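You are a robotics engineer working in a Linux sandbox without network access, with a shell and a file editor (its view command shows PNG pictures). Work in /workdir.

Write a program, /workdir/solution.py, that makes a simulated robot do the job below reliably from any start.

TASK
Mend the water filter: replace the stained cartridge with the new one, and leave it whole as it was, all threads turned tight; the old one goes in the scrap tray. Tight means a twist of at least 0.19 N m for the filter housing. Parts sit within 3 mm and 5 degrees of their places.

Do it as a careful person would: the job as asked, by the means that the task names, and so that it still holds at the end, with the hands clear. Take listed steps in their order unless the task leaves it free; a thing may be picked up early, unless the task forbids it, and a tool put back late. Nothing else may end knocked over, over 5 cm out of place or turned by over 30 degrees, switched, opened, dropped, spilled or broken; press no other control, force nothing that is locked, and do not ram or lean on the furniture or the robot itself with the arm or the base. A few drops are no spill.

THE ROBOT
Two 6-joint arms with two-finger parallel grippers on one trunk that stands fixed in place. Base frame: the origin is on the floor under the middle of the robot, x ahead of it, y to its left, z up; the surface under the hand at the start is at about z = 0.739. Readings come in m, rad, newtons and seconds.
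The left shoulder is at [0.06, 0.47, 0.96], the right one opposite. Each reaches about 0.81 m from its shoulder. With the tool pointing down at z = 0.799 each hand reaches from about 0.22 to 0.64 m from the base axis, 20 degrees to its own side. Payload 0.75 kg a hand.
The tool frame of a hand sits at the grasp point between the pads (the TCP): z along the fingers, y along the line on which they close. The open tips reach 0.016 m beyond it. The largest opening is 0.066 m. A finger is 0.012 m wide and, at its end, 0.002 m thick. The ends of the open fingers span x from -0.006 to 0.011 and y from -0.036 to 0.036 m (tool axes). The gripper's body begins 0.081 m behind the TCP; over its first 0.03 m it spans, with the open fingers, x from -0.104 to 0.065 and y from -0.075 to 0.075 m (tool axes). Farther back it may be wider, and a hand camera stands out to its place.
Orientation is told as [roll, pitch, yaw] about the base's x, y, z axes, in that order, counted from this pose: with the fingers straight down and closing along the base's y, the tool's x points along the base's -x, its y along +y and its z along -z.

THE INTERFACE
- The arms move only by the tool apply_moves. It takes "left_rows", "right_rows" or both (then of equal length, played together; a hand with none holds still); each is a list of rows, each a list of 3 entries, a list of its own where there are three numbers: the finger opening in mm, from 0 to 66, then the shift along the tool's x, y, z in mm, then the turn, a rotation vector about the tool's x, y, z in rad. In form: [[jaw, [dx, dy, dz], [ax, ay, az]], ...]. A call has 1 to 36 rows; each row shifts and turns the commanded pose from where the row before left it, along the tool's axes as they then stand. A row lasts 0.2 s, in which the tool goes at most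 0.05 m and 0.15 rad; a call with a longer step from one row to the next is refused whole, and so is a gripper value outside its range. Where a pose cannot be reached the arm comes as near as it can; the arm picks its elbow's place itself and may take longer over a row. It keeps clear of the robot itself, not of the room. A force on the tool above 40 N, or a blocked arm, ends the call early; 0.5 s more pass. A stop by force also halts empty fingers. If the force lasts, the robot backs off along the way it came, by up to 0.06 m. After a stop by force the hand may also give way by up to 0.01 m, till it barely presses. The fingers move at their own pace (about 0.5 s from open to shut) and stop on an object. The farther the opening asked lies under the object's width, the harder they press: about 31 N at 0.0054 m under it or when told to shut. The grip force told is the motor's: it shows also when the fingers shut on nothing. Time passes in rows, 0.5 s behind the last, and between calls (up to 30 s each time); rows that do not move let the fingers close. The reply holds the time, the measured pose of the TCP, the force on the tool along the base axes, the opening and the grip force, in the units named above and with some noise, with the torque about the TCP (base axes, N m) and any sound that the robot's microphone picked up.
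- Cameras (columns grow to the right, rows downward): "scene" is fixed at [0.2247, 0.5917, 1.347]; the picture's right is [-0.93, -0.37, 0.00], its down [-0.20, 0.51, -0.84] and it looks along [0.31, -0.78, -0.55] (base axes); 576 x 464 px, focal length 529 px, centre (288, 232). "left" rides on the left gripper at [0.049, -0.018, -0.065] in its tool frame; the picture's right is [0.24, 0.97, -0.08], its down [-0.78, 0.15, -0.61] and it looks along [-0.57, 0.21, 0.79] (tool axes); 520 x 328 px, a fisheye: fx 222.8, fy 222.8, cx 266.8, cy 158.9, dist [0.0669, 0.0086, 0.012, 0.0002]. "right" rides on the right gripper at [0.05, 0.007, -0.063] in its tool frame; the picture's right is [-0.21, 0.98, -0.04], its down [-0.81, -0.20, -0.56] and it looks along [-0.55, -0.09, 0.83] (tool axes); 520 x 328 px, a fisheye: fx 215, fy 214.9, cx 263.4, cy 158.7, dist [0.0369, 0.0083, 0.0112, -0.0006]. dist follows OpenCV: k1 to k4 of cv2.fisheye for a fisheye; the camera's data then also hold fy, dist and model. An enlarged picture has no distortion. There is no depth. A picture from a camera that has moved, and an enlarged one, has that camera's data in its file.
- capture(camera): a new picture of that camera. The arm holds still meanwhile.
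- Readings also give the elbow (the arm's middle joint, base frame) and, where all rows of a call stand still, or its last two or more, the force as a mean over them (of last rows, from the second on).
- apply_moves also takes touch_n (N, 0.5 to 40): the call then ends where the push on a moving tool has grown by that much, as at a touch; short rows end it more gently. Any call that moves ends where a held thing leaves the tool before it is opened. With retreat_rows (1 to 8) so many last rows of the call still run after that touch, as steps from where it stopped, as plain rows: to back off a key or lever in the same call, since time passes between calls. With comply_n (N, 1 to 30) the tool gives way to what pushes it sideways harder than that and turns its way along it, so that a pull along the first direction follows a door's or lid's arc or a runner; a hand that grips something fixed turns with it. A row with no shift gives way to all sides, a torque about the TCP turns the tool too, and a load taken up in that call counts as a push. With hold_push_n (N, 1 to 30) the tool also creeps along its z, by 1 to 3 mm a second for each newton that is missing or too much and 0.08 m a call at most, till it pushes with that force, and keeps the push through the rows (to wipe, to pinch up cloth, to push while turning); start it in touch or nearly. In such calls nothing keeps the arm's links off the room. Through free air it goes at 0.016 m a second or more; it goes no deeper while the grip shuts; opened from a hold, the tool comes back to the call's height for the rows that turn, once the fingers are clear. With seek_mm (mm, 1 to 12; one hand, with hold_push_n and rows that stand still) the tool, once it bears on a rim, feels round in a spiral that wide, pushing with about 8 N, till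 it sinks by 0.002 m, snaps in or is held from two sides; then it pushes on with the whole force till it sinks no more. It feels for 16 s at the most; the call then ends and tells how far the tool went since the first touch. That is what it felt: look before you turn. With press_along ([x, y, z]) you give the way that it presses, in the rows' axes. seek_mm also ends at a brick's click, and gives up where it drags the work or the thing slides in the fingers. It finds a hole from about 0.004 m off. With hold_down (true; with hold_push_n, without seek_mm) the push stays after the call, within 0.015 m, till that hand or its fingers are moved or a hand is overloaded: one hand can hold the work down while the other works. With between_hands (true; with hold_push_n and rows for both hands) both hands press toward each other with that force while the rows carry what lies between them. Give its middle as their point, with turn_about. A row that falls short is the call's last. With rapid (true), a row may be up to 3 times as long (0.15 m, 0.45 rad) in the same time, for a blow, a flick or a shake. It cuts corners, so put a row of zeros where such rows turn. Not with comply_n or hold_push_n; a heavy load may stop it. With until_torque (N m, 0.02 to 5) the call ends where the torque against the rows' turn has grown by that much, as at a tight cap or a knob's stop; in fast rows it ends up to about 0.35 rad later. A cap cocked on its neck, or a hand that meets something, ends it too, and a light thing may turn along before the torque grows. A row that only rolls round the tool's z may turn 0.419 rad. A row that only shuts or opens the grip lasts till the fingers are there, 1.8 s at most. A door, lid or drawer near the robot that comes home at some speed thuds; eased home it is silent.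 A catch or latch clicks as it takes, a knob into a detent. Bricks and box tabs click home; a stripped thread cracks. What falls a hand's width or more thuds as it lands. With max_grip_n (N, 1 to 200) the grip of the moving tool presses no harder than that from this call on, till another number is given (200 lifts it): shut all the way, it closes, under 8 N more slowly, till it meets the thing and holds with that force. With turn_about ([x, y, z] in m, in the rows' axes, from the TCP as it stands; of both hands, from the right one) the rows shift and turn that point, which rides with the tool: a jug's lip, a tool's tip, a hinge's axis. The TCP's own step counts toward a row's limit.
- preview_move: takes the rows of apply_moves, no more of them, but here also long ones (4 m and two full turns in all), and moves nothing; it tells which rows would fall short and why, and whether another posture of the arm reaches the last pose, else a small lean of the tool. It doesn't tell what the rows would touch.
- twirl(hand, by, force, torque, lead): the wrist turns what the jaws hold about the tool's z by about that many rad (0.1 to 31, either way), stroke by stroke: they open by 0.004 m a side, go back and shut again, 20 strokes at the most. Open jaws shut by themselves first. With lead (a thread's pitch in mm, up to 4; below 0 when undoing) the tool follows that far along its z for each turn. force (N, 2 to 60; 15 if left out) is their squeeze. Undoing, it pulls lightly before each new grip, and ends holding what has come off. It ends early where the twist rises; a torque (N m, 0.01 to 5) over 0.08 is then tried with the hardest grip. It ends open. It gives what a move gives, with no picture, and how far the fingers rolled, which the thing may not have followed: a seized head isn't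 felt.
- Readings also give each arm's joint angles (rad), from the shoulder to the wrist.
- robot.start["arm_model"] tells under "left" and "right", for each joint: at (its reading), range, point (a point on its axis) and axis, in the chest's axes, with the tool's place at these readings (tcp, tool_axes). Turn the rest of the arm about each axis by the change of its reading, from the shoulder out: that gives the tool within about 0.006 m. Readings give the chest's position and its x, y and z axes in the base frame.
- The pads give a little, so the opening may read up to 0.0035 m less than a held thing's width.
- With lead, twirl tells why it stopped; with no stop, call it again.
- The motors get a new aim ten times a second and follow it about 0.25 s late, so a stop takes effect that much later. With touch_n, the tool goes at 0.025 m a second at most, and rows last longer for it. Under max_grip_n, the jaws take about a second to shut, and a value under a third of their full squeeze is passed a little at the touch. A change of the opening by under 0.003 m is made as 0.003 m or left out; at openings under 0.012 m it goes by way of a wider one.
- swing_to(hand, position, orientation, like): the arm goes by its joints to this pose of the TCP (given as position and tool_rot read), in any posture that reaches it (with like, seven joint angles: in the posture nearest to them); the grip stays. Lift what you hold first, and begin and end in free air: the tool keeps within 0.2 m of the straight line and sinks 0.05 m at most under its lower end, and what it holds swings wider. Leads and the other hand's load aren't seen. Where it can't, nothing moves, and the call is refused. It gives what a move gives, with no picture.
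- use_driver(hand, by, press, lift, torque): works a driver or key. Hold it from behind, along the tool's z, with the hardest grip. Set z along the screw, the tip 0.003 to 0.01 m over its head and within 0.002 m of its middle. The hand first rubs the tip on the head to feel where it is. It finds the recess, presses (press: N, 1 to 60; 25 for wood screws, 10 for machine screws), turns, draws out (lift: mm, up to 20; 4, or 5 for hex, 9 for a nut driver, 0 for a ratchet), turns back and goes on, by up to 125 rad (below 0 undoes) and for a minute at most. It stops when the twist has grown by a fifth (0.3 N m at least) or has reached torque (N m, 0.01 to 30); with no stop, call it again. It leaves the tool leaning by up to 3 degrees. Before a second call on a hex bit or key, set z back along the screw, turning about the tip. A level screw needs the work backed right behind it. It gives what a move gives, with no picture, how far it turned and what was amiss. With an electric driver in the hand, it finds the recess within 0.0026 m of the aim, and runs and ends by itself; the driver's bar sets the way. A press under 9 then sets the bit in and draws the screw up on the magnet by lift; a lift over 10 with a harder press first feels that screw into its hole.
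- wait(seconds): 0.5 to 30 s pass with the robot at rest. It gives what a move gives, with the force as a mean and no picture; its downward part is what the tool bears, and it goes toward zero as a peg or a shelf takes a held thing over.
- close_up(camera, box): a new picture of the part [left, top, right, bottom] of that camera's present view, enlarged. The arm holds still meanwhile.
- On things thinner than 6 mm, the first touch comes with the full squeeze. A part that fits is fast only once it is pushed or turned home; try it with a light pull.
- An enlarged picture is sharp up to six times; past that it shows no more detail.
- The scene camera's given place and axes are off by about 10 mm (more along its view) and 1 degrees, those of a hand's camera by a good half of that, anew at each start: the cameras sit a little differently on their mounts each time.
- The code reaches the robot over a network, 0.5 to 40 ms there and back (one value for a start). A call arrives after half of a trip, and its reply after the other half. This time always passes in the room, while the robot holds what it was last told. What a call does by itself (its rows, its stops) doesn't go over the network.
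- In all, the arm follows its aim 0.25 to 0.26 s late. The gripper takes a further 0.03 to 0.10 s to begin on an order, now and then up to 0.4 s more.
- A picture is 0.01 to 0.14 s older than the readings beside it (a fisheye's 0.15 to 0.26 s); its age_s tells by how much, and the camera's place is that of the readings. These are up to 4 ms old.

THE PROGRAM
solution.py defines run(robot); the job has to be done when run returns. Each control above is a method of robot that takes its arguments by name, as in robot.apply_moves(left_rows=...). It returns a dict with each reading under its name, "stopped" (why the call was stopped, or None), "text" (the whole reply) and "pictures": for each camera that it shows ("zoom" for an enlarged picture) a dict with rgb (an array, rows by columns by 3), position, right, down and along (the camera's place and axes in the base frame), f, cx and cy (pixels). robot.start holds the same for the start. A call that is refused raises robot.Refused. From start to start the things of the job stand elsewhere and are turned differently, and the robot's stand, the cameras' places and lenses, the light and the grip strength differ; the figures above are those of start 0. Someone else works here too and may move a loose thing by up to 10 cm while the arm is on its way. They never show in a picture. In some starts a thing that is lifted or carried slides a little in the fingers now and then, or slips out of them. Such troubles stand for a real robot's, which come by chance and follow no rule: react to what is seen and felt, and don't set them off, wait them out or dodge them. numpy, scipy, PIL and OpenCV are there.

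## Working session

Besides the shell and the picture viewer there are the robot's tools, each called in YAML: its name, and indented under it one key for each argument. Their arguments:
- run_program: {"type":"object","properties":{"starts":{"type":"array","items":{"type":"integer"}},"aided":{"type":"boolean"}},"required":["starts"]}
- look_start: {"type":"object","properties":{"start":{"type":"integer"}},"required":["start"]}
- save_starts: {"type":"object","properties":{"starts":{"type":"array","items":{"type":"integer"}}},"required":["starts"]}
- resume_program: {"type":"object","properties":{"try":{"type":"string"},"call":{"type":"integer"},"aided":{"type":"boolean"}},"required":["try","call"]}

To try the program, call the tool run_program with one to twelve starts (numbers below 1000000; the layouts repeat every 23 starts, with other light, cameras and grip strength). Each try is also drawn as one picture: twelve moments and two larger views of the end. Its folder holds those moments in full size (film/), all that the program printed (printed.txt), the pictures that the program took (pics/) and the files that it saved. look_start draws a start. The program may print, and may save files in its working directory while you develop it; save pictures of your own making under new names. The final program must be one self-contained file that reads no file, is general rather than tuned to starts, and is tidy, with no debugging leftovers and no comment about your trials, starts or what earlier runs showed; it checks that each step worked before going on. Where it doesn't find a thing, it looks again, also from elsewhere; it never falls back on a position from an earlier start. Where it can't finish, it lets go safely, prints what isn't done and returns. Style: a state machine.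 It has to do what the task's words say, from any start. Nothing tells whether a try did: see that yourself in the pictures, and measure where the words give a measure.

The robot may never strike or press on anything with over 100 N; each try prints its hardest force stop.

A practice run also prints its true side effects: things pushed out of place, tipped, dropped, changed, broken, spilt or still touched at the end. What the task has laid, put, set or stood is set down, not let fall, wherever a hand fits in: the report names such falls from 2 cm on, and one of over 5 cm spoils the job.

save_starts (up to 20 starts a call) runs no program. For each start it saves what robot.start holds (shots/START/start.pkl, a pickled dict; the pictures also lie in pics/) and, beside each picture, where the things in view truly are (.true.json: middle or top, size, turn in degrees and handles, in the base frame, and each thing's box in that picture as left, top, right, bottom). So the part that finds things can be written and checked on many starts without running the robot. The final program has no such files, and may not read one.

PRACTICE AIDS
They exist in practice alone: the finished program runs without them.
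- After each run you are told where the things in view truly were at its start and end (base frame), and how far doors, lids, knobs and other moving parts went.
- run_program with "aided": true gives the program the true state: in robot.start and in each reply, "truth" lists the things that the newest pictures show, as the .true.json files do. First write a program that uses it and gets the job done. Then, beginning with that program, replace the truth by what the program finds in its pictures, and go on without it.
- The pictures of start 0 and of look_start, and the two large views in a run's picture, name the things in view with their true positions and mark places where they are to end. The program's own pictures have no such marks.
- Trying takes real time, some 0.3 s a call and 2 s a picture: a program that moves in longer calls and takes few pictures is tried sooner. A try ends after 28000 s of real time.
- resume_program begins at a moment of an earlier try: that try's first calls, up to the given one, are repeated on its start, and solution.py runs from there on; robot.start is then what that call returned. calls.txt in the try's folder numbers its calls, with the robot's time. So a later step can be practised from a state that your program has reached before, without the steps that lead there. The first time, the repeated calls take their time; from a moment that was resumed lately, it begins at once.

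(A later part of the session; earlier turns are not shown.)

View /tmp/a.png

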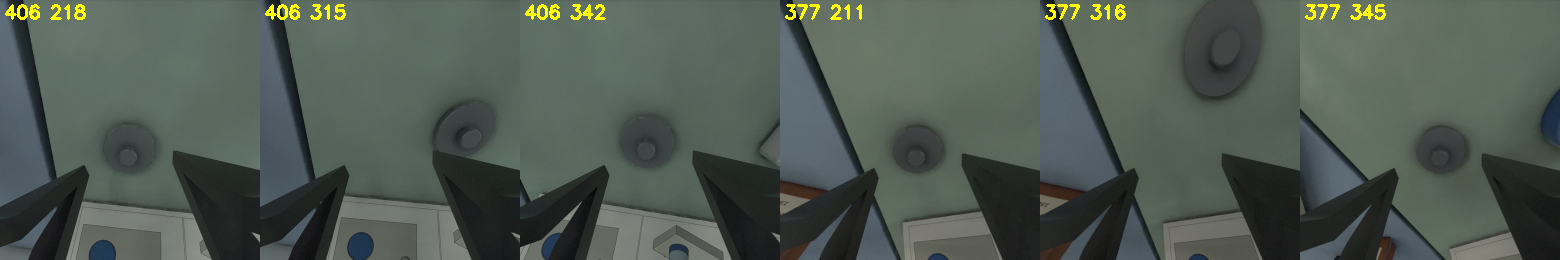

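run_program:
  starts: [376,407,415,416,417,418,419,420,421,422,423,424]
  aided: false

```text
start 376: the program ran to its end; ended at 578 s after 451 calls; force stops 0; side effects: none; picture: runs/064_start376/film.png
truly, at the start (base frame, m): new cartridge middle [0.425, -0.164, 0.782], turned -61.0 degrees; filter housing middle [0.426, -0.069, 0.825], turned -107.0 degrees; stained cartridge middle [0.426, -0.069, 0.814], turned -107.0 degrees; scrap top [0.539, 0.22, 0.734], turned -95.0 degrees; water filter middle [0.451, -0.017, 0.822], turned -107.0 degrees; scrap tray middle [0.539, 0.22, 0.748], turned -95.0 degrees; leaflet middle [0.727, 0.033, 0.863], turned -88.0 degrees
truly, at the end (base frame, m): new cartridge middle [0.428, -0.069, 0.814], turned -52.0 degrees; centring cap middle [0.427, -0.069, 0.869], turned -105.0 degrees; filter housing middle [0.428, -0.069, 0.825], turned -180.0 degrees; stained cartridge middle [0.536, 0.222, 0.753], turned -5.0 degrees; scrap top [0.539, 0.22, 0.734], turned -95.0 degrees; scrap tray middle [0.539, 0.22, 0.748], turned -95.0 degrees; water filter middle [0.452, -0.016, 0.822], turned -107.0 degrees; top nut middle [0.425, 0.493, 0.74], turned -91.0 degrees
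The housing is tightened with 0.36 N m.
The filter is mended and the stained cartridge is in the scrap tray.

start 407: the program ran to its end; ended at 604 s after 461 calls; force stops 0; side effects: none; picture: runs/064_start407/film.png
truly, at the start (base frame, m): new cartridge middle [0.399, -0.185, 0.796], turned 73.0 degrees; centring cap middle [0.491, -0.088, 0.892], turned -82.0 degrees; filter housing middle [0.491, -0.088, 0.844], turned -82.0 degrees; stained cartridge middle [0.491, -0.088, 0.831], turned -82.0 degrees; scrap top [0.556, 0.205, 0.743], turned -85.0 degrees; water filter middle [0.491, -0.024, 0.841], turned -82.0 degrees; scrap tray middle [0.556, 0.205, 0.757], turned -85.0 degrees
truly, at the end (base frame, m): new cartridge middle [0.481, -0.095, 0.831], turned 75.0 degrees; centring cap middle [0.481, -0.095, 0.892], turned -86.0 degrees; filter housing middle [0.481, -0.095, 0.844], turned 73.0 degrees; stained cartridge middle [0.548, 0.202, 0.764], turned 6.0 degrees; scrap top [0.556, 0.205, 0.743], turned -85.0 degrees; water filter middle [0.487, -0.031, 0.841], turned -87.0 degrees; scrap tray middle [0.556, 0.205, 0.757], turned -85.0 degrees; thrust collar middle [0.429, 0.527, 0.745], turned -109.0 degrees
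The housing is tightened with 0.37 N m.
The filter is mended and the stained cartridge is in the scrap tray.

start 415: the program ran to its end; ended at 871 s after 615 calls; force stops 0; side effects: none; picture: runs/064_start415/film.png
truly, at the start (base frame, m): new cartridge middle [0.459, -0.201, 0.796], turned -101.0 degrees; filter housing middle [0.463, -0.073, 0.842], turned -92.0 degrees; stained cartridge middle [0.463, -0.073, 0.83], turned -92.0 degrees; scrap top [0.447, 0.217, 0.746], turned -90.0 degrees; water filter middle [0.474, -0.012, 0.839], turned -92.0 degrees; scrap tray middle [0.447, 0.217, 0.76], turned -90.0 degrees; sample bag middle [0.568, -0.51, 0.827]; leaflet middle [0.735, -0.042, 0.864], turned -95.0 degrees
truly, at the end (base frame, m): new cartridge middle [0.463, -0.076, 0.83], turned -91.0 degrees; filter housing middle [0.463, -0.076, 0.842], turned 118.0 degrees; stained cartridge middle [0.445, 0.213, 0.766], turned 1.0 degrees; scrap top [0.447, 0.217, 0.746], turned -90.0 degrees; scrap tray middle [0.447, 0.217, 0.76], turned -90.0 degrees; top nut middle [0.439, 0.468, 0.751], turned -78.0 degrees; water filter middle [0.474, -0.015, 0.839], turned -92.0 degrees; thrust collar middle [0.45, 0.539, 0.747], turned -39.0 degrees
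fit_housing: the right arm was stopped: stopped in row 5 (right hand): the held thing left the tool; the commanded pose is now the measured one
take_fallen: the housing is not seen where it was
park: the right arm was stopped: stopped in row 9 (right hand): the held thing left the tool; the commanded pose is now the measured one
park: the right arm was stopped: stopped in row 7 (right hand): the held thing left the tool; the commanded pose is now the measured one
The housing is tightened with 0.37 N m.
The filter is mended and the stained cartridge is in the scrap tray.

start 416: the program ran to its end; ended at 611 s after 458 calls; force stops 0; side effects: none; picture: runs/064_start416/film.png
truly, at the start (base frame, m): new cartridge middle [0.56, -0.259, 0.79], turned -85.0 degrees; filter housing middle [0.45, -0.116, 0.835], turned -67.0 degrees; stained cartridge middle [0.45, -0.116, 0.823], turned -67.0 degrees; scrap top [0.432, 0.159, 0.741], turned -95.0 degrees; scrap tray middle [0.432, 0.159, 0.755], turned -95.0 degrees; water filter middle [0.434, -0.058, 0.832], turned -67.0 degrees; top nut middle [0.378, 0.392, 0.746], turned -107.0 degrees; leaflet middle [0.747, -0.154, 0.872], turned -87.0 degrees; sample bag middle [0.561, -0.531, 0.816]
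truly, at the end (base frame, m): new cartridge middle [0.45, -0.116, 0.823], turned -63.0 degrees; filter housing middle [0.45, -0.116, 0.835], turned 80.0 degrees; stained cartridge middle [0.426, 0.158, 0.76], turned -4.0 degrees; scrap top [0.432, 0.159, 0.741], turned -95.0 degrees; top nut middle [0.378, 0.392, 0.746], turned -107.0 degrees; scrap tray middle [0.432, 0.159, 0.755], turned -95.0 degrees; water filter middle [0.434, -0.058, 0.832], turned -67.0 degrees; crank grip middle [0.428, 0.457, 0.756], turned -120.0 degrees; thrust collar middle [0.354, 0.514, 0.742], turned -145.0 degrees
The housing is tightened with 0.36 N m.
The filter is mended and the stained cartridge is in the scrap tray.

start 417: the program ran to its end; ended at 567 s after 442 calls; force stops 0; side effects: none; picture: runs/064_start417/film.png
truly, at the start (base frame, m): new cartridge middle [0.281, -0.221, 0.786], turned -78.0 degrees; filter housing middle [0.371, -0.132, 0.831], turned -92.0 degrees; stained cartridge middle [0.371, -0.132, 0.819], turned -92.0 degrees; scrap top [0.489, 0.16, 0.737], turned -81.0 degrees; water filter middle [0.381, -0.073, 0.828], turned -92.0 degrees; scrap tray middle [0.489, 0.16, 0.751], turned -81.0 degrees; leaflet middle [0.613, -0.211, 0.858], turned -88.0 degrees
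truly, at the end (base frame, m): new cartridge middle [0.371, -0.132, 0.819], turned -81.0 degrees; filter housing middle [0.371, -0.132, 0.831], turned -126.0 degrees; stained cartridge middle [0.483, 0.156, 0.757], turned 9.0 degrees; scrap top [0.489, 0.16, 0.737], turned -81.0 degrees; water filter middle [0.381, -0.073, 0.828], turned -92.0 degrees; scrap tray middle [0.489, 0.16, 0.751], turned -81.0 degrees; top nut middle [0.456, 0.4, 0.741], turned -82.0 degrees; leaflet middle [0.613, -0.211, 0.858], turned -88.0 degrees; thrust collar middle [0.378, 0.448, 0.738], turned -84.0 degrees; crank grip middle [0.5, 0.492, 0.752], turned -98.0 degrees; sample bag middle [0.481, -0.574, 0.821]
The housing is tightened with 0.38 N m.
The filter is mended and the stained cartridge is in the scrap tray.

start 418: the program ran to its end; ended at 539 s after 417 calls; force stops 0; side effects: none; picture: runs/064_start418/film.png
truly, at the start (base frame, m): new cartridge middle [0.551, -0.317, 0.797], turned -87.0 degrees; filter housing middle [0.43, -0.136, 0.847], turned -104.0 degrees; stained cartridge middle [0.43, -0.136, 0.833], turned -104.0 degrees; scrap top [0.546, 0.155, 0.742], turned -92.0 degrees; water filter middle [0.455, -0.074, 0.843], turned -104.0 degrees; scrap tray middle [0.546, 0.155, 0.756], turned -92.0 degrees; sample bag middle [0.554, -0.589, 0.817]
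truly, at the end (base frame, m): new cartridge middle [0.43, -0.136, 0.833], turned -62.0 degrees; filter housing middle [0.43, -0.136, 0.847], turned 172.0 degrees; stained cartridge middle [0.546, 0.155, 0.763], turned -2.0 degrees; scrap top [0.546, 0.155, 0.742], turned -92.0 degrees; water filter middle [0.455, -0.074, 0.843], turned -104.0 degrees; scrap tray middle [0.546, 0.155, 0.756], turned -92.0 degrees; thrust collar middle [0.475, 0.477, 0.743], turned -125.0 degrees; top nut middle [0.539, 0.444, 0.747], turned -51.0 degrees
The housing is tightened with 0.37 N m.
The filter is mended and the stained cartridge is in the scrap tray.

start 419: the program ran to its end; ended at 573 s after 439 calls; force stops 0; side effects: none; picture: runs/064_start419/film.png
truly, at the start (base frame, m): new cartridge middle [0.459, -0.221, 0.79], turned 56.0 degrees; filter housing middle [0.382, -0.095, 0.839], turned -102.0 degrees; stained cartridge middle [0.382, -0.095, 0.826], turned -102.0 degrees; scrap top [0.443, 0.188, 0.735], turned -79.0 degrees; water filter middle [0.405, -0.033, 0.835], turned -102.0 degrees; scrap tray middle [0.443, 0.188, 0.748], turned -79.0 degrees; leaflet middle [0.666, 0.066, 0.866], turned -93.0 degrees; sample bag middle [0.568, -0.5, 0.818]
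truly, at the end (base frame, m): new cartridge middle [0.383, -0.094, 0.826], turned 74.0 degrees; filter housing middle [0.383, -0.095, 0.839], turned 78.0 degrees; stained cartridge middle [0.439, 0.183, 0.757], turned 11.0 degrees; scrap top [0.443, 0.188, 0.735], turned -79.0 degrees; scrap tray middle [0.443, 0.188, 0.748], turned -79.0 degrees; water filter middle [0.405, -0.033, 0.835], turned -102.0 degrees; top nut middle [0.324, 0.479, 0.741], turned -67.0 degrees; sample bag middle [0.568, -0.5, 0.818]; thrust collar middle [0.321, 0.538, 0.737], turned -76.0 degrees
The housing is tightened with 0.36 N m.
The filter is mended and the stained cartridge is in the scrap tray.

start 420: the program ran to its end; ended at 722 s after 531 calls; force stops 0; side effects: none; picture: runs/064_start420/film.png
truly, at the start (base frame, m): new cartridge middle [0.42, -0.335, 0.789], turned -47.0 degrees; centring cap middle [0.458, -0.097, 0.879], turned -90.0 degrees; filter housing middle [0.458, -0.097, 0.834], turned -90.0 degrees; stained cartridge middle [0.458, -0.097, 0.822], turned -90.0 degrees; scrap top [0.62, 0.22, 0.74], turned -95.0 degrees; water filter middle [0.466, -0.038, 0.831], turned -90.0 degrees; leaflet middle [0.7, -0.127, 0.863], turned -76.0 degrees; scrap tray middle [0.62, 0.22, 0.753], turned -95.0 degrees; sample bag middle [0.597, -0.535, 0.817]
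truly, at the end (base frame, m): new cartridge middle [0.458, -0.097, 0.822], turned -24.0 degrees; centring cap middle [0.458, -0.097, 0.879], turned -85.0 degrees; filter housing middle [0.458, -0.097, 0.834], turned -36.0 degrees; stained cartridge middle [0.616, 0.217, 0.76], turned -5.0 degrees; scrap top [0.62, 0.22, 0.74], turned -95.0 degrees; water filter middle [0.466, -0.038, 0.831], turned -90.0 degrees
fit_housing: the right arm was stopped: stopped in row 5 (right hand): the held thing left the tool; the commanded pose is now the measured one
park: the right arm was stopped: stopped in row 6 (right hand): the held thing left the tool; the commanded pose is now the measured one
The housing is tightened with 0.36 N m.
The filter is mended and the stained cartridge is in the scrap tray.

start 421: the program ran to its end; ended at 658 s after 497 calls; force stops 0; side effects: none; picture: runs/064_start421/film.png
truly, at the start (base frame, m): new cartridge middle [0.457, -0.209, 0.792], turned 117.0 degrees; filter housing middle [0.414, -0.119, 0.836], turned -86.0 degrees; stained cartridge middle [0.414, -0.119, 0.824], turned -86.0 degrees; scrap top [0.497, 0.196, 0.744], turned -82.0 degrees; scrap tray middle [0.497, 0.196, 0.758], turned -82.0 degrees; water filter middle [0.417, -0.06, 0.833], turned -86.0 degrees; top nut middle [0.438, 0.416, 0.749], turned -59.0 degrees; sample bag middle [0.638, -0.553, 0.822]; leaflet middle [0.717, 0.037, 0.882], turned -83.0 degrees; caddy shelf middle [0.406, -0.603, 0.757], turned -115.0 degrees
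truly, at the end (base frame, m): new cartridge middle [0.414, -0.119, 0.824], turned 152.0 degrees; filter housing middle [0.414, -0.119, 0.836], turned -168.0 degrees; stained cartridge middle [0.489, 0.192, 0.764], turned 7.0 degrees; scrap top [0.497, 0.196, 0.744], turned -82.0 degrees; water filter middle [0.417, -0.06, 0.833], turned -86.0 degrees; scrap tray middle [0.497, 0.196, 0.758], turned -82.0 degrees; top nut middle [0.438, 0.416, 0.749], turned -59.0 degrees; thrust collar middle [0.413, 0.509, 0.745], turned -60.0 degrees; crank grip middle [0.489, 0.497, 0.758], turned -96.0 degrees
fit_new: the right arm was stopped: stopped in row 6 (right hand): the held thing left the tool; the commanded pose is now the measured one
The housing is tightened with 0.37 N m.
The filter is mended and the stained cartridge is in the scrap tray.

start 422: the program ran to its end; ended at 564 s after 445 calls; force stops 0; side effects: none; picture: runs/064_start422/film.png
truly, at the start (base frame, m): new cartridge middle [0.425, -0.164, 0.782], turned -61.0 degrees; filter housing middle [0.426, -0.069, 0.825], turned -107.0 degrees; stained cartridge middle [0.426, -0.069, 0.814], turned -107.0 degrees; scrap top [0.539, 0.22, 0.734], turned -95.0 degrees; water filter middle [0.451, -0.017, 0.822], turned -107.0 degrees; scrap tray middle [0.539, 0.22, 0.748], turned -95.0 degrees; leaflet middle [0.727, 0.033, 0.863], turned -88.0 degrees
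truly, at the end (base frame, m): new cartridge middle [0.426, -0.069, 0.814], turned -54.0 degrees; filter housing middle [0.426, -0.069, 0.825], turned -178.0 degrees; stained cartridge middle [0.546, 0.221, 0.754], turned 175.0 degrees; scrap top [0.539, 0.22, 0.734], turned -95.0 degrees; water filter middle [0.451, -0.017, 0.822], turned -107.0 degrees; scrap tray middle [0.539, 0.22, 0.748], turned -95.0 degrees; top nut middle [0.424, 0.493, 0.74], turned -91.0 degrees
The housing is tightened with 0.36 N m.
The filter is mended and the stained cartridge is in the scrap tray.

start 423: the program ran to its end; ended at 590 s after 444 calls; force stops 0; side effects: none; picture: runs/064_start423/film.png
truly, at the start (base frame, m): new cartridge middle [0.44, -0.335, 0.794], turned 145.0 degrees; filter housing middle [0.447, -0.127, 0.839], turned -110.0 degrees; stained cartridge middle [0.447, -0.127, 0.827], turned -110.0 degrees; scrap top [0.628, 0.116, 0.744], turned -100.0 degrees; water filter middle [0.475, -0.074, 0.836], turned -110.0 degrees; scrap tray middle [0.628, 0.116, 0.757], turned -100.0 degrees
truly, at the end (base frame, m): new cartridge middle [0.447, -0.127, 0.827], turned 167.0 degrees; filter housing middle [0.447, -0.127, 0.839], turned 115.0 degrees; stained cartridge middle [0.616, 0.12, 0.764], turned -9.0 degrees; scrap top [0.621, 0.12, 0.744], turned -99.0 degrees; water filter middle [0.475, -0.074, 0.836], turned -110.0 degrees; thrust collar middle [0.48, 0.457, 0.745], turned -79.0 degrees
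The housing is tightened with 0.36 N m.
The filter is mended and the stained cartridge is in the scrap tray.

start 424: the program ran to its end; ended at 657 s after 494 calls; force stops 0; side effects: none; picture: runs/064_start424/film.png
truly, at the start (base frame, m): new cartridge middle [0.284, -0.213, 0.808], turned 32.0 degrees; centring cap middle [0.431, -0.064, 0.907], turned -99.0 degrees; filter housing middle [0.431, -0.064, 0.858], turned -99.0 degrees; stained cartridge middle [0.431, -0.064, 0.845], turned -99.0 degrees; scrap top [0.56, 0.241, 0.753], turned -102.0 degrees; water filter middle [0.45, -0.001, 0.854], turned -99.0 degrees
truly, at the end (base frame, m): new cartridge middle [0.431, -0.065, 0.845], turned 29.0 degrees; centring cap middle [0.431, -0.064, 0.907], turned -87.0 degrees; filter housing middle [0.431, -0.065, 0.858], turned -115.0 degrees; stained cartridge middle [0.559, 0.24, 0.774], turned -11.0 degrees; scrap top [0.56, 0.241, 0.753], turned -102.0 degrees; water filter middle [0.45, -0.002, 0.854], turned -99.0 degrees; scrap tray middle [0.56, 0.241, 0.766], turned -102.0 degrees; thrust collar middle [0.402, 0.515, 0.755], turned -44.0 degrees; top nut middle [0.46, 0.528, 0.759], turned -44.0 degrees
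fit_cap: the centring cap is not seen where it was
The housing is tightened with 0.36 N m.
The filter is mended and the stained cartridge is in the scrap tray.
```

View /workdir/runs/064_start415/film.png

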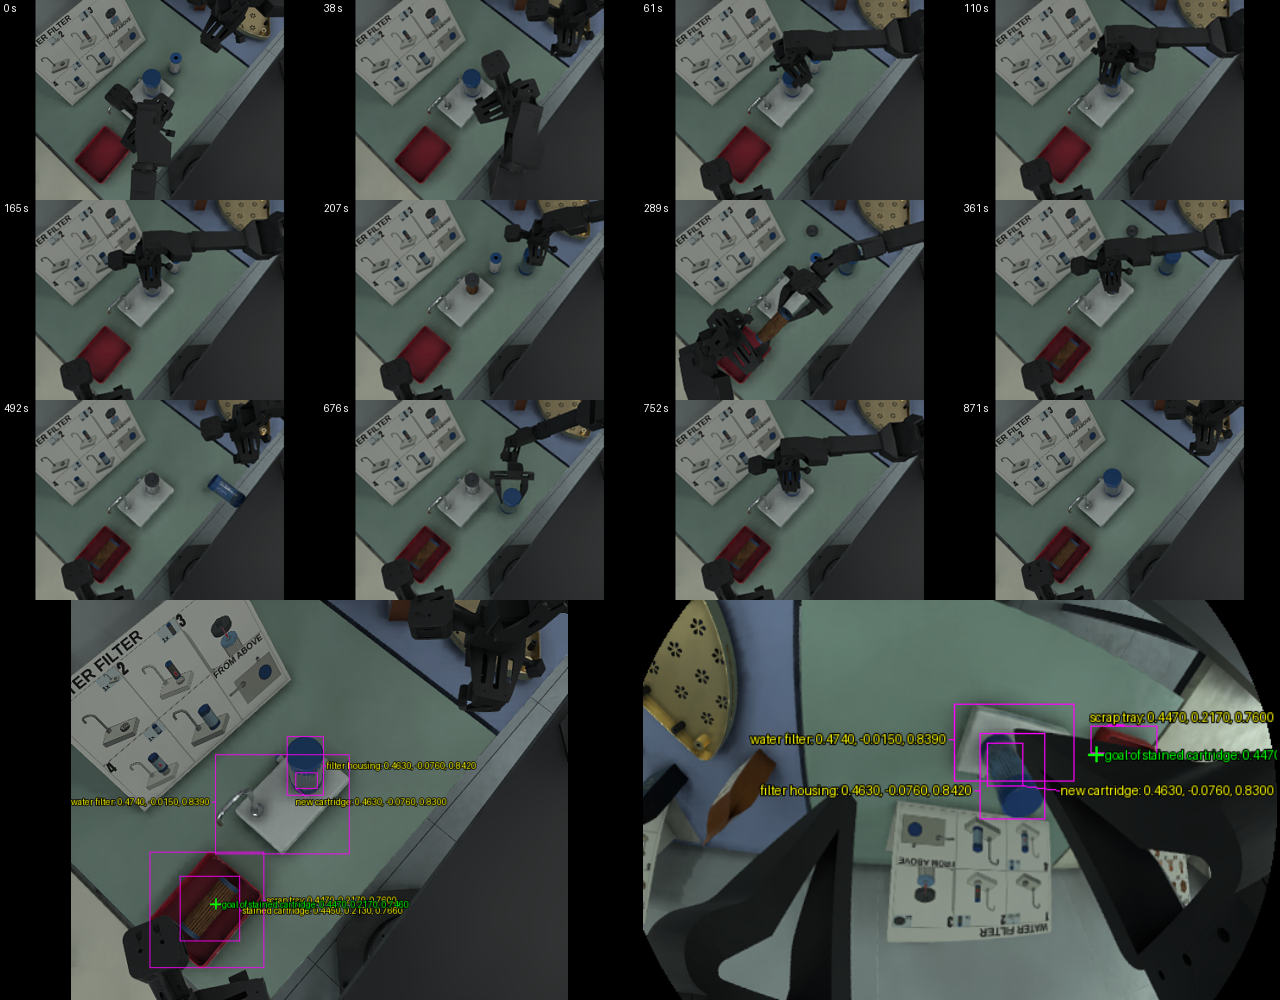

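run_program:
  starts: [425,426,427,428,429,430,431,432,433,434,435,436]
  aided: false

```text
start 425: the program ran to its end; ended at 651 s after 489 calls; force stops 0; side effects: none; picture: runs/065_start425/film.png
truly, at the start (base frame, m): new cartridge middle [0.482, -0.308, 0.79], turned 85.0 degrees; centring cap middle [0.434, -0.108, 0.882], turned -100.0 degrees; filter housing middle [0.434, -0.108, 0.836], turned -100.0 degrees; stained cartridge middle [0.434, -0.108, 0.824], turned -100.0 degrees; scrap top [0.529, 0.176, 0.74], turned -83.0 degrees; water filter middle [0.452, -0.049, 0.833], turned -100.0 degrees; scrap tray middle [0.529, 0.176, 0.753], turned -83.0 degrees
truly, at the end (base frame, m): new cartridge middle [0.434, -0.108, 0.824], turned 108.0 degrees; centring cap middle [0.433, -0.107, 0.882], turned -101.0 degrees; filter housing middle [0.434, -0.108, 0.836], turned 1.0 degrees; stained cartridge middle [0.511, 0.174, 0.76], turned 7.0 degrees; scrap top [0.529, 0.176, 0.74], turned -83.0 degrees; scrap tray middle [0.529, 0.176, 0.753], turned -83.0 degrees; water filter middle [0.452, -0.05, 0.833], turned -100.0 degrees; top nut middle [0.468, 0.424, 0.746], turned -122.0 degrees; thrust collar middle [0.462, 0.515, 0.742], turned -46.0 degrees
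The housing is tightened with 0.36 N m.
The filter is mended and the stained cartridge is in the scrap tray.

start 426: the program ran to its end; ended at 701 s after 529 calls; force stops 0; side effects: none; picture: runs/065_start426/film.png
truly, at the start (base frame, m): new cartridge middle [0.424, -0.122, 0.801], turned -37.0 degrees; centring cap middle [0.437, 0.039, 0.897], turned -97.0 degrees; filter housing middle [0.437, 0.039, 0.848], turned -97.0 degrees; stained cartridge middle [0.437, 0.039, 0.836], turned -97.0 degrees; scrap top [0.555, 0.314, 0.747], turned -95.0 degrees; water filter middle [0.454, 0.101, 0.845], turned -97.0 degrees; scrap tray middle [0.555, 0.314, 0.76], turned -95.0 degrees
truly, at the end (base frame, m): new cartridge middle [0.433, 0.037, 0.836], turned -12.0 degrees; centring cap middle [0.432, 0.036, 0.897], turned -95.0 degrees; filter housing middle [0.433, 0.037, 0.849], turned 39.0 degrees; stained cartridge middle [0.55, 0.312, 0.768], turned -5.0 degrees; scrap top [0.555, 0.314, 0.747], turned -95.0 degrees; water filter middle [0.451, 0.098, 0.845], turned -99.0 degrees; caddy shelf middle [0.461, -0.454, 0.761], turned -101.0 degrees; scrap tray middle [0.555, 0.314, 0.76], turned -95.0 degrees; sample bag middle [0.637, -0.415, 0.829]; top nut middle [0.417, 0.558, 0.752], turned -127.0 degrees
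The housing is tightened with 0.39 N m.
The filter is mended and the stained cartridge is in the scrap tray.

start 427: the program ran to its end; ended at 566 s after 437 calls; force stops 0; side effects: none; picture: runs/065_start427/film.png
truly, at the start (base frame, m): new cartridge middle [0.431, -0.383, 0.794], turned 180.0 degrees; filter housing middle [0.439, -0.157, 0.838], turned -79.0 degrees; stained cartridge middle [0.439, -0.157, 0.826], turned -79.0 degrees; scrap top [0.533, 0.082, 0.747], turned -84.0 degrees; water filter middle [0.436, -0.1, 0.835], turned -79.0 degrees; scrap tray middle [0.533, 0.082, 0.761], turned -84.0 degrees
truly, at the end (base frame, m): new cartridge middle [0.44, -0.157, 0.826], turned -154.0 degrees; filter housing middle [0.44, -0.157, 0.838], turned -168.0 degrees; stained cartridge middle [0.525, 0.079, 0.766], turned -18.0 degrees; scrap top [0.533, 0.082, 0.747], turned -84.0 degrees; water filter middle [0.436, -0.1, 0.835], turned -79.0 degrees; scrap tray middle [0.533, 0.082, 0.761], turned -84.0 degrees
The housing is tightened with 0.36 N m.
The filter is mended and the stained cartridge is in the scrap tray.

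start 428: the program ran to its end; ended at 604 s after 464 calls; force stops 0; side effects: none; picture: runs/065_start428/film.png
truly, at the start (base frame, m): new cartridge middle [0.438, -0.206, 0.794], turned -137.0 degrees; filter housing middle [0.444, -0.082, 0.841], turned -71.0 degrees; stained cartridge middle [0.444, -0.082, 0.828], turned -71.0 degrees; scrap top [0.55, 0.221, 0.743], turned -89.0 degrees; water filter middle [0.433, -0.021, 0.838], turned -71.0 degrees; scrap tray middle [0.55, 0.221, 0.756], turned -89.0 degrees
truly, at the end (base frame, m): new cartridge middle [0.445, -0.082, 0.828], turned -128.0 degrees; filter housing middle [0.445, -0.082, 0.841], turned 128.0 degrees; stained cartridge middle [0.546, 0.22, 0.763], turned 2.0 degrees; scrap top [0.55, 0.221, 0.743], turned -89.0 degrees; water filter middle [0.433, -0.021, 0.838], turned -71.0 degrees; scrap tray middle [0.55, 0.221, 0.756], turned -89.0 degrees; top nut middle [0.509, 0.483, 0.749], turned -72.0 degrees; thrust collar middle [0.388, 0.542, 0.745], turned -131.0 degrees
The housing is tightened with 0.37 N m.
The filter is mended and the stained cartridge is in the scrap tray.

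start 429: the program ran to its end; ended at 615 s after 458 calls; force stops 0; side effects: none; picture: runs/065_start429/film.png
truly, at the start (base frame, m): new cartridge middle [0.453, -0.202, 0.804], turned -14.0 degrees; filter housing middle [0.473, -0.092, 0.851], turned -88.0 degrees; stained cartridge middle [0.473, -0.092, 0.838], turned -88.0 degrees; scrap top [0.545, 0.198, 0.753], turned -75.0 degrees; water filter middle [0.479, -0.031, 0.848], turned -88.0 degrees; scrap tray middle [0.545, 0.198, 0.767], turned -75.0 degrees
truly, at the end (base frame, m): new cartridge middle [0.474, -0.093, 0.838], turned -6.0 degrees; filter housing middle [0.474, -0.093, 0.851], turned -13.0 degrees; stained cartridge middle [0.535, 0.195, 0.773], turned -9.0 degrees; scrap top [0.545, 0.198, 0.753], turned -75.0 degrees; water filter middle [0.48, -0.031, 0.848], turned -87.0 degrees; scrap tray middle [0.545, 0.198, 0.767], turned -75.0 degrees; sample bag middle [0.555, -0.519, 0.836]
The housing is tightened with 0.36 N m.
The filter is mended and the stained cartridge is in the scrap tray.

start 430: the program ran to its end; ended at 678 s after 527 calls; force stops 0; side effects: none; picture: runs/065_start430/film.png
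truly, at the start (base frame, m): new cartridge middle [0.399, -0.185, 0.796], turned 73.0 degrees; filter housing middle [0.491, -0.088, 0.844], turned -82.0 degrees; stained cartridge middle [0.491, -0.088, 0.831], turned -82.0 degrees; scrap top [0.556, 0.204, 0.743], turned -85.0 degrees; water filter middle [0.491, -0.024, 0.841], turned -82.0 degrees; scrap tray middle [0.556, 0.204, 0.757], turned -85.0 degrees
truly, at the end (base frame, m): new cartridge middle [0.484, -0.093, 0.831], turned 75.0 degrees; filter housing middle [0.484, -0.093, 0.844], turned 71.0 degrees; stained cartridge middle [0.55, 0.2, 0.764], turned 5.0 degrees; scrap top [0.556, 0.204, 0.743], turned -85.0 degrees; water filter middle [0.488, -0.029, 0.841], turned -86.0 degrees; scrap tray middle [0.556, 0.204, 0.757], turned -85.0 degrees; thrust collar middle [0.429, 0.527, 0.745], turned -109.0 degrees
The housing is tightened with 0.37 N m.
The filter is mended and the stained cartridge is in the scrap tray.

start 431: the program ran to its end; ended at 643 s after 485 calls; force stops 0; side effects: none; picture: runs/065_start431/film.png
truly, at the start (base frame, m): new cartridge middle [0.475, -0.279, 0.786], turned 143.0 degrees; filter housing middle [0.502, -0.115, 0.831], turned -79.0 degrees; stained cartridge middle [0.502, -0.115, 0.819], turned -79.0 degrees; scrap top [0.545, 0.166, 0.735], turned -104.0 degrees; water filter middle [0.498, -0.054, 0.828], turned -79.0 degrees; scrap tray middle [0.545, 0.166, 0.749], turned -104.0 degrees
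truly, at the end (base frame, m): new cartridge middle [0.501, -0.116, 0.819], turned 157.0 degrees; filter housing middle [0.501, -0.116, 0.831], turned 85.0 degrees; stained cartridge middle [0.541, 0.165, 0.756], turned -14.0 degrees; scrap top [0.545, 0.166, 0.735], turned -104.0 degrees; top nut middle [0.489, 0.408, 0.741], turned -114.0 degrees; scrap tray middle [0.545, 0.166, 0.749], turned -104.0 degrees; water filter middle [0.498, -0.055, 0.828], turned -79.0 degrees; thrust collar middle [0.515, 0.465, 0.737], turned -99.0 degrees
take_cap: the centring cap is not in the right hand
The housing is tightened with 0.37 N m.
The filter is mended and the stained cartridge is in the scrap tray.

start 432: the program ran to its end; ended at 579 s after 444 calls; force stops 0; side effects: none; picture: runs/065_start432/film.png
truly, at the start (base frame, m): new cartridge middle [0.525, -0.204, 0.784], turned -63.0 degrees; filter housing middle [0.423, -0.045, 0.827], turned -101.0 degrees; stained cartridge middle [0.423, -0.045, 0.816], turned -101.0 degrees; scrap top [0.486, 0.235, 0.738], turned -90.0 degrees; water filter middle [0.441, 0.009, 0.824], turned -101.0 degrees; scrap tray middle [0.486, 0.235, 0.752], turned -90.0 degrees
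truly, at the end (base frame, m): new cartridge middle [0.422, -0.045, 0.816], turned -43.0 degrees; filter housing middle [0.422, -0.045, 0.827], turned 109.0 degrees; stained cartridge middle [0.478, 0.233, 0.757], turned 0.0 degrees; scrap top [0.486, 0.235, 0.738], turned -90.0 degrees; scrap tray middle [0.486, 0.235, 0.752], turned -90.0 degrees; water filter middle [0.44, 0.009, 0.824], turned -100.0 degrees
The housing is tightened with 0.36 N m.
The filter is mended and the stained cartridge is in the scrap tray.

start 433: the program ran to its end; ended at 668 s after 480 calls; force stops 0; side effects: none; picture: runs/065_start433/film.png
truly, at the start (base frame, m): new cartridge middle [0.263, -0.251, 0.799], turned 154.0 degrees; filter housing middle [0.393, -0.081, 0.845], turned -82.0 degrees; stained cartridge middle [0.393, -0.081, 0.833], turned -82.0 degrees; scrap top [0.524, 0.176, 0.748], turned -96.0 degrees; water filter middle [0.393, -0.02, 0.842], turned -82.0 degrees; scrap tray middle [0.524, 0.176, 0.761], turned -96.0 degrees; leaflet middle [0.701, -0.021, 0.87], turned -91.0 degrees
truly, at the end (base frame, m): new cartridge middle [0.394, -0.081, 0.833], turned 17.0 degrees; filter housing middle [0.394, -0.081, 0.845], turned -93.0 degrees; stained cartridge middle [0.516, 0.177, 0.768], turned -6.0 degrees; scrap top [0.524, 0.176, 0.748], turned -96.0 degrees; water filter middle [0.393, -0.02, 0.842], turned -81.0 degrees; scrap tray middle [0.524, 0.176, 0.761], turned -96.0 degrees; top nut middle [0.492, 0.421, 0.754], turned -138.0 degrees; thrust collar middle [0.434, 0.48, 0.75], turned -82.0 degrees; crank grip middle [0.501, 0.497, 0.762], turned -131.0 degrees
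fit_new: the right arm was stopped: stopped in row 7 (right hand): the held thing left the tool; the commanded pose is now the measured one
The housing is tightened with 0.36 N m.
The filter is mended and the stained cartridge is in the scrap tray.

start 434: the program ran to its end; ended at 628 s after 473 calls; force stops 0; side effects: none; picture: runs/065_start434/film.png
truly, at the start (base frame, m): new cartridge middle [0.483, -0.271, 0.791], turned 133.0 degrees; filter housing middle [0.463, -0.091, 0.834], turned -85.0 degrees; stained cartridge middle [0.463, -0.091, 0.823], turned -85.0 degrees; scrap top [0.656, 0.144, 0.743], turned -99.0 degrees; water filter middle [0.466, -0.033, 0.831], turned -85.0 degrees; scrap tray middle [0.656, 0.144, 0.757], turned -99.0 degrees
truly, at the end (base frame, m): new cartridge middle [0.463, -0.091, 0.823], turned 151.0 degrees; filter housing middle [0.463, -0.091, 0.834], turned 58.0 degrees; stained cartridge middle [0.648, 0.139, 0.763], turned -10.0 degrees; scrap top [0.644, 0.147, 0.743], turned -100.0 degrees; water filter middle [0.466, -0.033, 0.831], turned -85.0 degrees; top nut middle [0.478, 0.441, 0.749], turned -85.0 degrees; thrust collar middle [0.471, 0.518, 0.745], turned -51.0 degrees
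The housing is tightened with 0.36 N m.
The filter is mended and the stained cartridge is in the scrap tray.

start 435: the program ran to its end; ended at 629 s after 472 calls; force stops 0; side effects: none; picture: runs/065_start435/film.png
truly, at the start (base frame, m): new cartridge middle [0.48, -0.218, 0.803], turned 75.0 degrees; filter housing middle [0.48, -0.077, 0.852], turned -85.0 degrees; stained cartridge middle [0.48, -0.077, 0.839], turned -85.0 degrees; scrap top [0.574, 0.234, 0.749], turned -102.0 degrees; water filter middle [0.483, -0.012, 0.849], turned -85.0 degrees; scrap tray middle [0.574, 0.234, 0.763], turned -102.0 degrees; sample bag middle [0.621, -0.47, 0.821]
truly, at the end (base frame, m): new cartridge middle [0.473, -0.083, 0.839], turned 88.0 degrees; filter housing middle [0.473, -0.083, 0.852], turned 77.0 degrees; stained cartridge middle [0.567, 0.237, 0.77], turned -12.0 degrees; scrap top [0.574, 0.234, 0.749], turned -102.0 degrees; water filter middle [0.48, -0.018, 0.849], turned -89.0 degrees; scrap tray middle [0.574, 0.234, 0.763], turned -102.0 degrees; top nut middle [0.515, 0.48, 0.754], turned -129.0 degrees
The housing is tightened with 0.37 N m.
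The filter is mended and the stained cartridge is in the scrap tray.

start 436: the program ran to its end; ended at 591 s after 459 calls; force stops 0; side effects: none; picture: runs/065_start436/film.png
truly, at the start (base frame, m): new cartridge middle [0.422, -0.23, 0.8], turned 57.0 degrees; filter housing middle [0.417, -0.072, 0.846], turned -70.0 degrees; stained cartridge middle [0.417, -0.072, 0.834], turned -70.0 degrees; scrap top [0.442, 0.202, 0.748], turned -66.0 degrees; water filter middle [0.403, -0.011, 0.843], turned -70.0 degrees; scrap tray middle [0.442, 0.202, 0.762], turned -66.0 degrees
truly, at the end (base frame, m): new cartridge middle [0.417, -0.072, 0.834], turned 72.0 degrees; filter housing middle [0.417, -0.072, 0.846], turned -107.0 degrees; stained cartridge middle [0.455, 0.206, 0.769], turned 24.0 degrees; scrap top [0.442, 0.202, 0.748], turned -66.0 degrees; scrap tray middle [0.442, 0.202, 0.762], turned -66.0 degrees; water filter middle [0.404, -0.011, 0.843], turned -70.0 degrees; top nut middle [0.428, 0.506, 0.754], turned -92.0 degrees
The housing is tightened with 0.36 N m.
The filter is mended and the stained cartridge is in the scrap tray.
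```

run_program:
  starts: [437]
  aided: false

```text
start 437: the program ran to its end; ended at 592 s after 449 calls; force stops 0; side effects: none; picture: runs/066_start437/film.png
truly, at the start (base frame, m): new cartridge middle [0.537, -0.31, 0.793], turned -6.0 degrees; filter housing middle [0.458, -0.142, 0.838], turned -104.0 degrees; stained cartridge middle [0.458, -0.142, 0.826], turned -104.0 degrees; scrap top [0.566, 0.132, 0.743], turned -92.0 degrees; water filter middle [0.481, -0.087, 0.835], turned -104.0 degrees; scrap tray middle [0.566, 0.132, 0.757], turned -92.0 degrees; caddy shelf middle [0.515, -0.704, 0.759], turned -146.0 degrees
truly, at the end (base frame, m): new cartridge middle [0.458, -0.142, 0.826], turned 14.0 degrees; filter housing middle [0.458, -0.142, 0.838], turned 139.0 degrees; stained cartridge middle [0.569, 0.132, 0.763], turned -1.0 degrees; scrap top [0.566, 0.132, 0.743], turned -92.0 degrees; water filter middle [0.481, -0.087, 0.835], turned -104.0 degrees; top nut middle [0.442, 0.422, 0.749], turned -125.0 degrees; scrap tray middle [0.566, 0.132, 0.757], turned -92.0 degrees; thrust collar middle [0.505, 0.472, 0.745], turned -133.0 degrees; ring burr middle [0.433, 0.535, 0.75], turned -41.0 degrees; crank grip middle [0.603, 0.41, 0.757], turned -73.0 degrees
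The housing is tightened with 0.37 N m.
The filter is mended and the stained cartridge is in the scrap tray.
```

```bash
cd /workdir && cmp solution.py final.py && cmp solution.py runs/066_start437/solution.py && cmp solution.py runs/064_start415/solution.py && echo same; grep -c -i -E 'dbg|truth|pickle|imwrite|open\(' solution.py; python - <<'E'
import glob,cv2,numpy as np
fs=sorted(glob.glob('runs/06[456]_start*/film.png')); print(len(fs))
T=[]
for f in fs:
    im=cv2.imread(f)[400:600,996:1244]; im=(255*(im/255.)**.7).astype(np.uint8)
    cv2.putText(im,f[14:17],(4,18),0,.6,(0,255,255),2); T.append(im)
cv2.imwrite('/tmp/a.png',np.vstack([np.hstack(T[k:k+5]) for k in range(0,25,5)]))
E
```

```text
same
0
25
```

View /tmp/a.png

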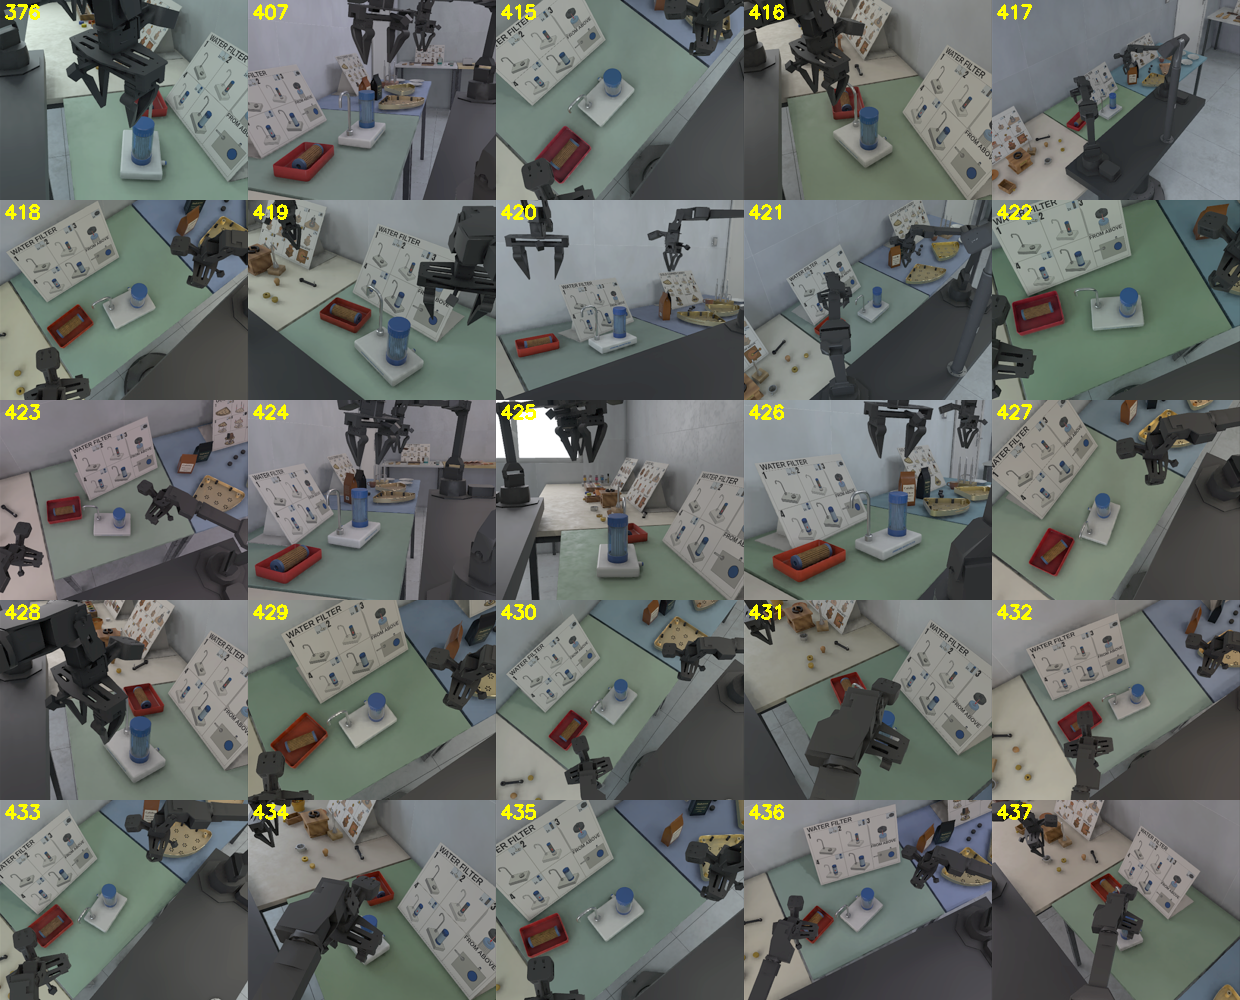

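```bash
cd /workdir && cmp solution.py final.py && python3 -m py_compile solution.py && echo same_and_compiles
```

```text
same_and_compiles
```

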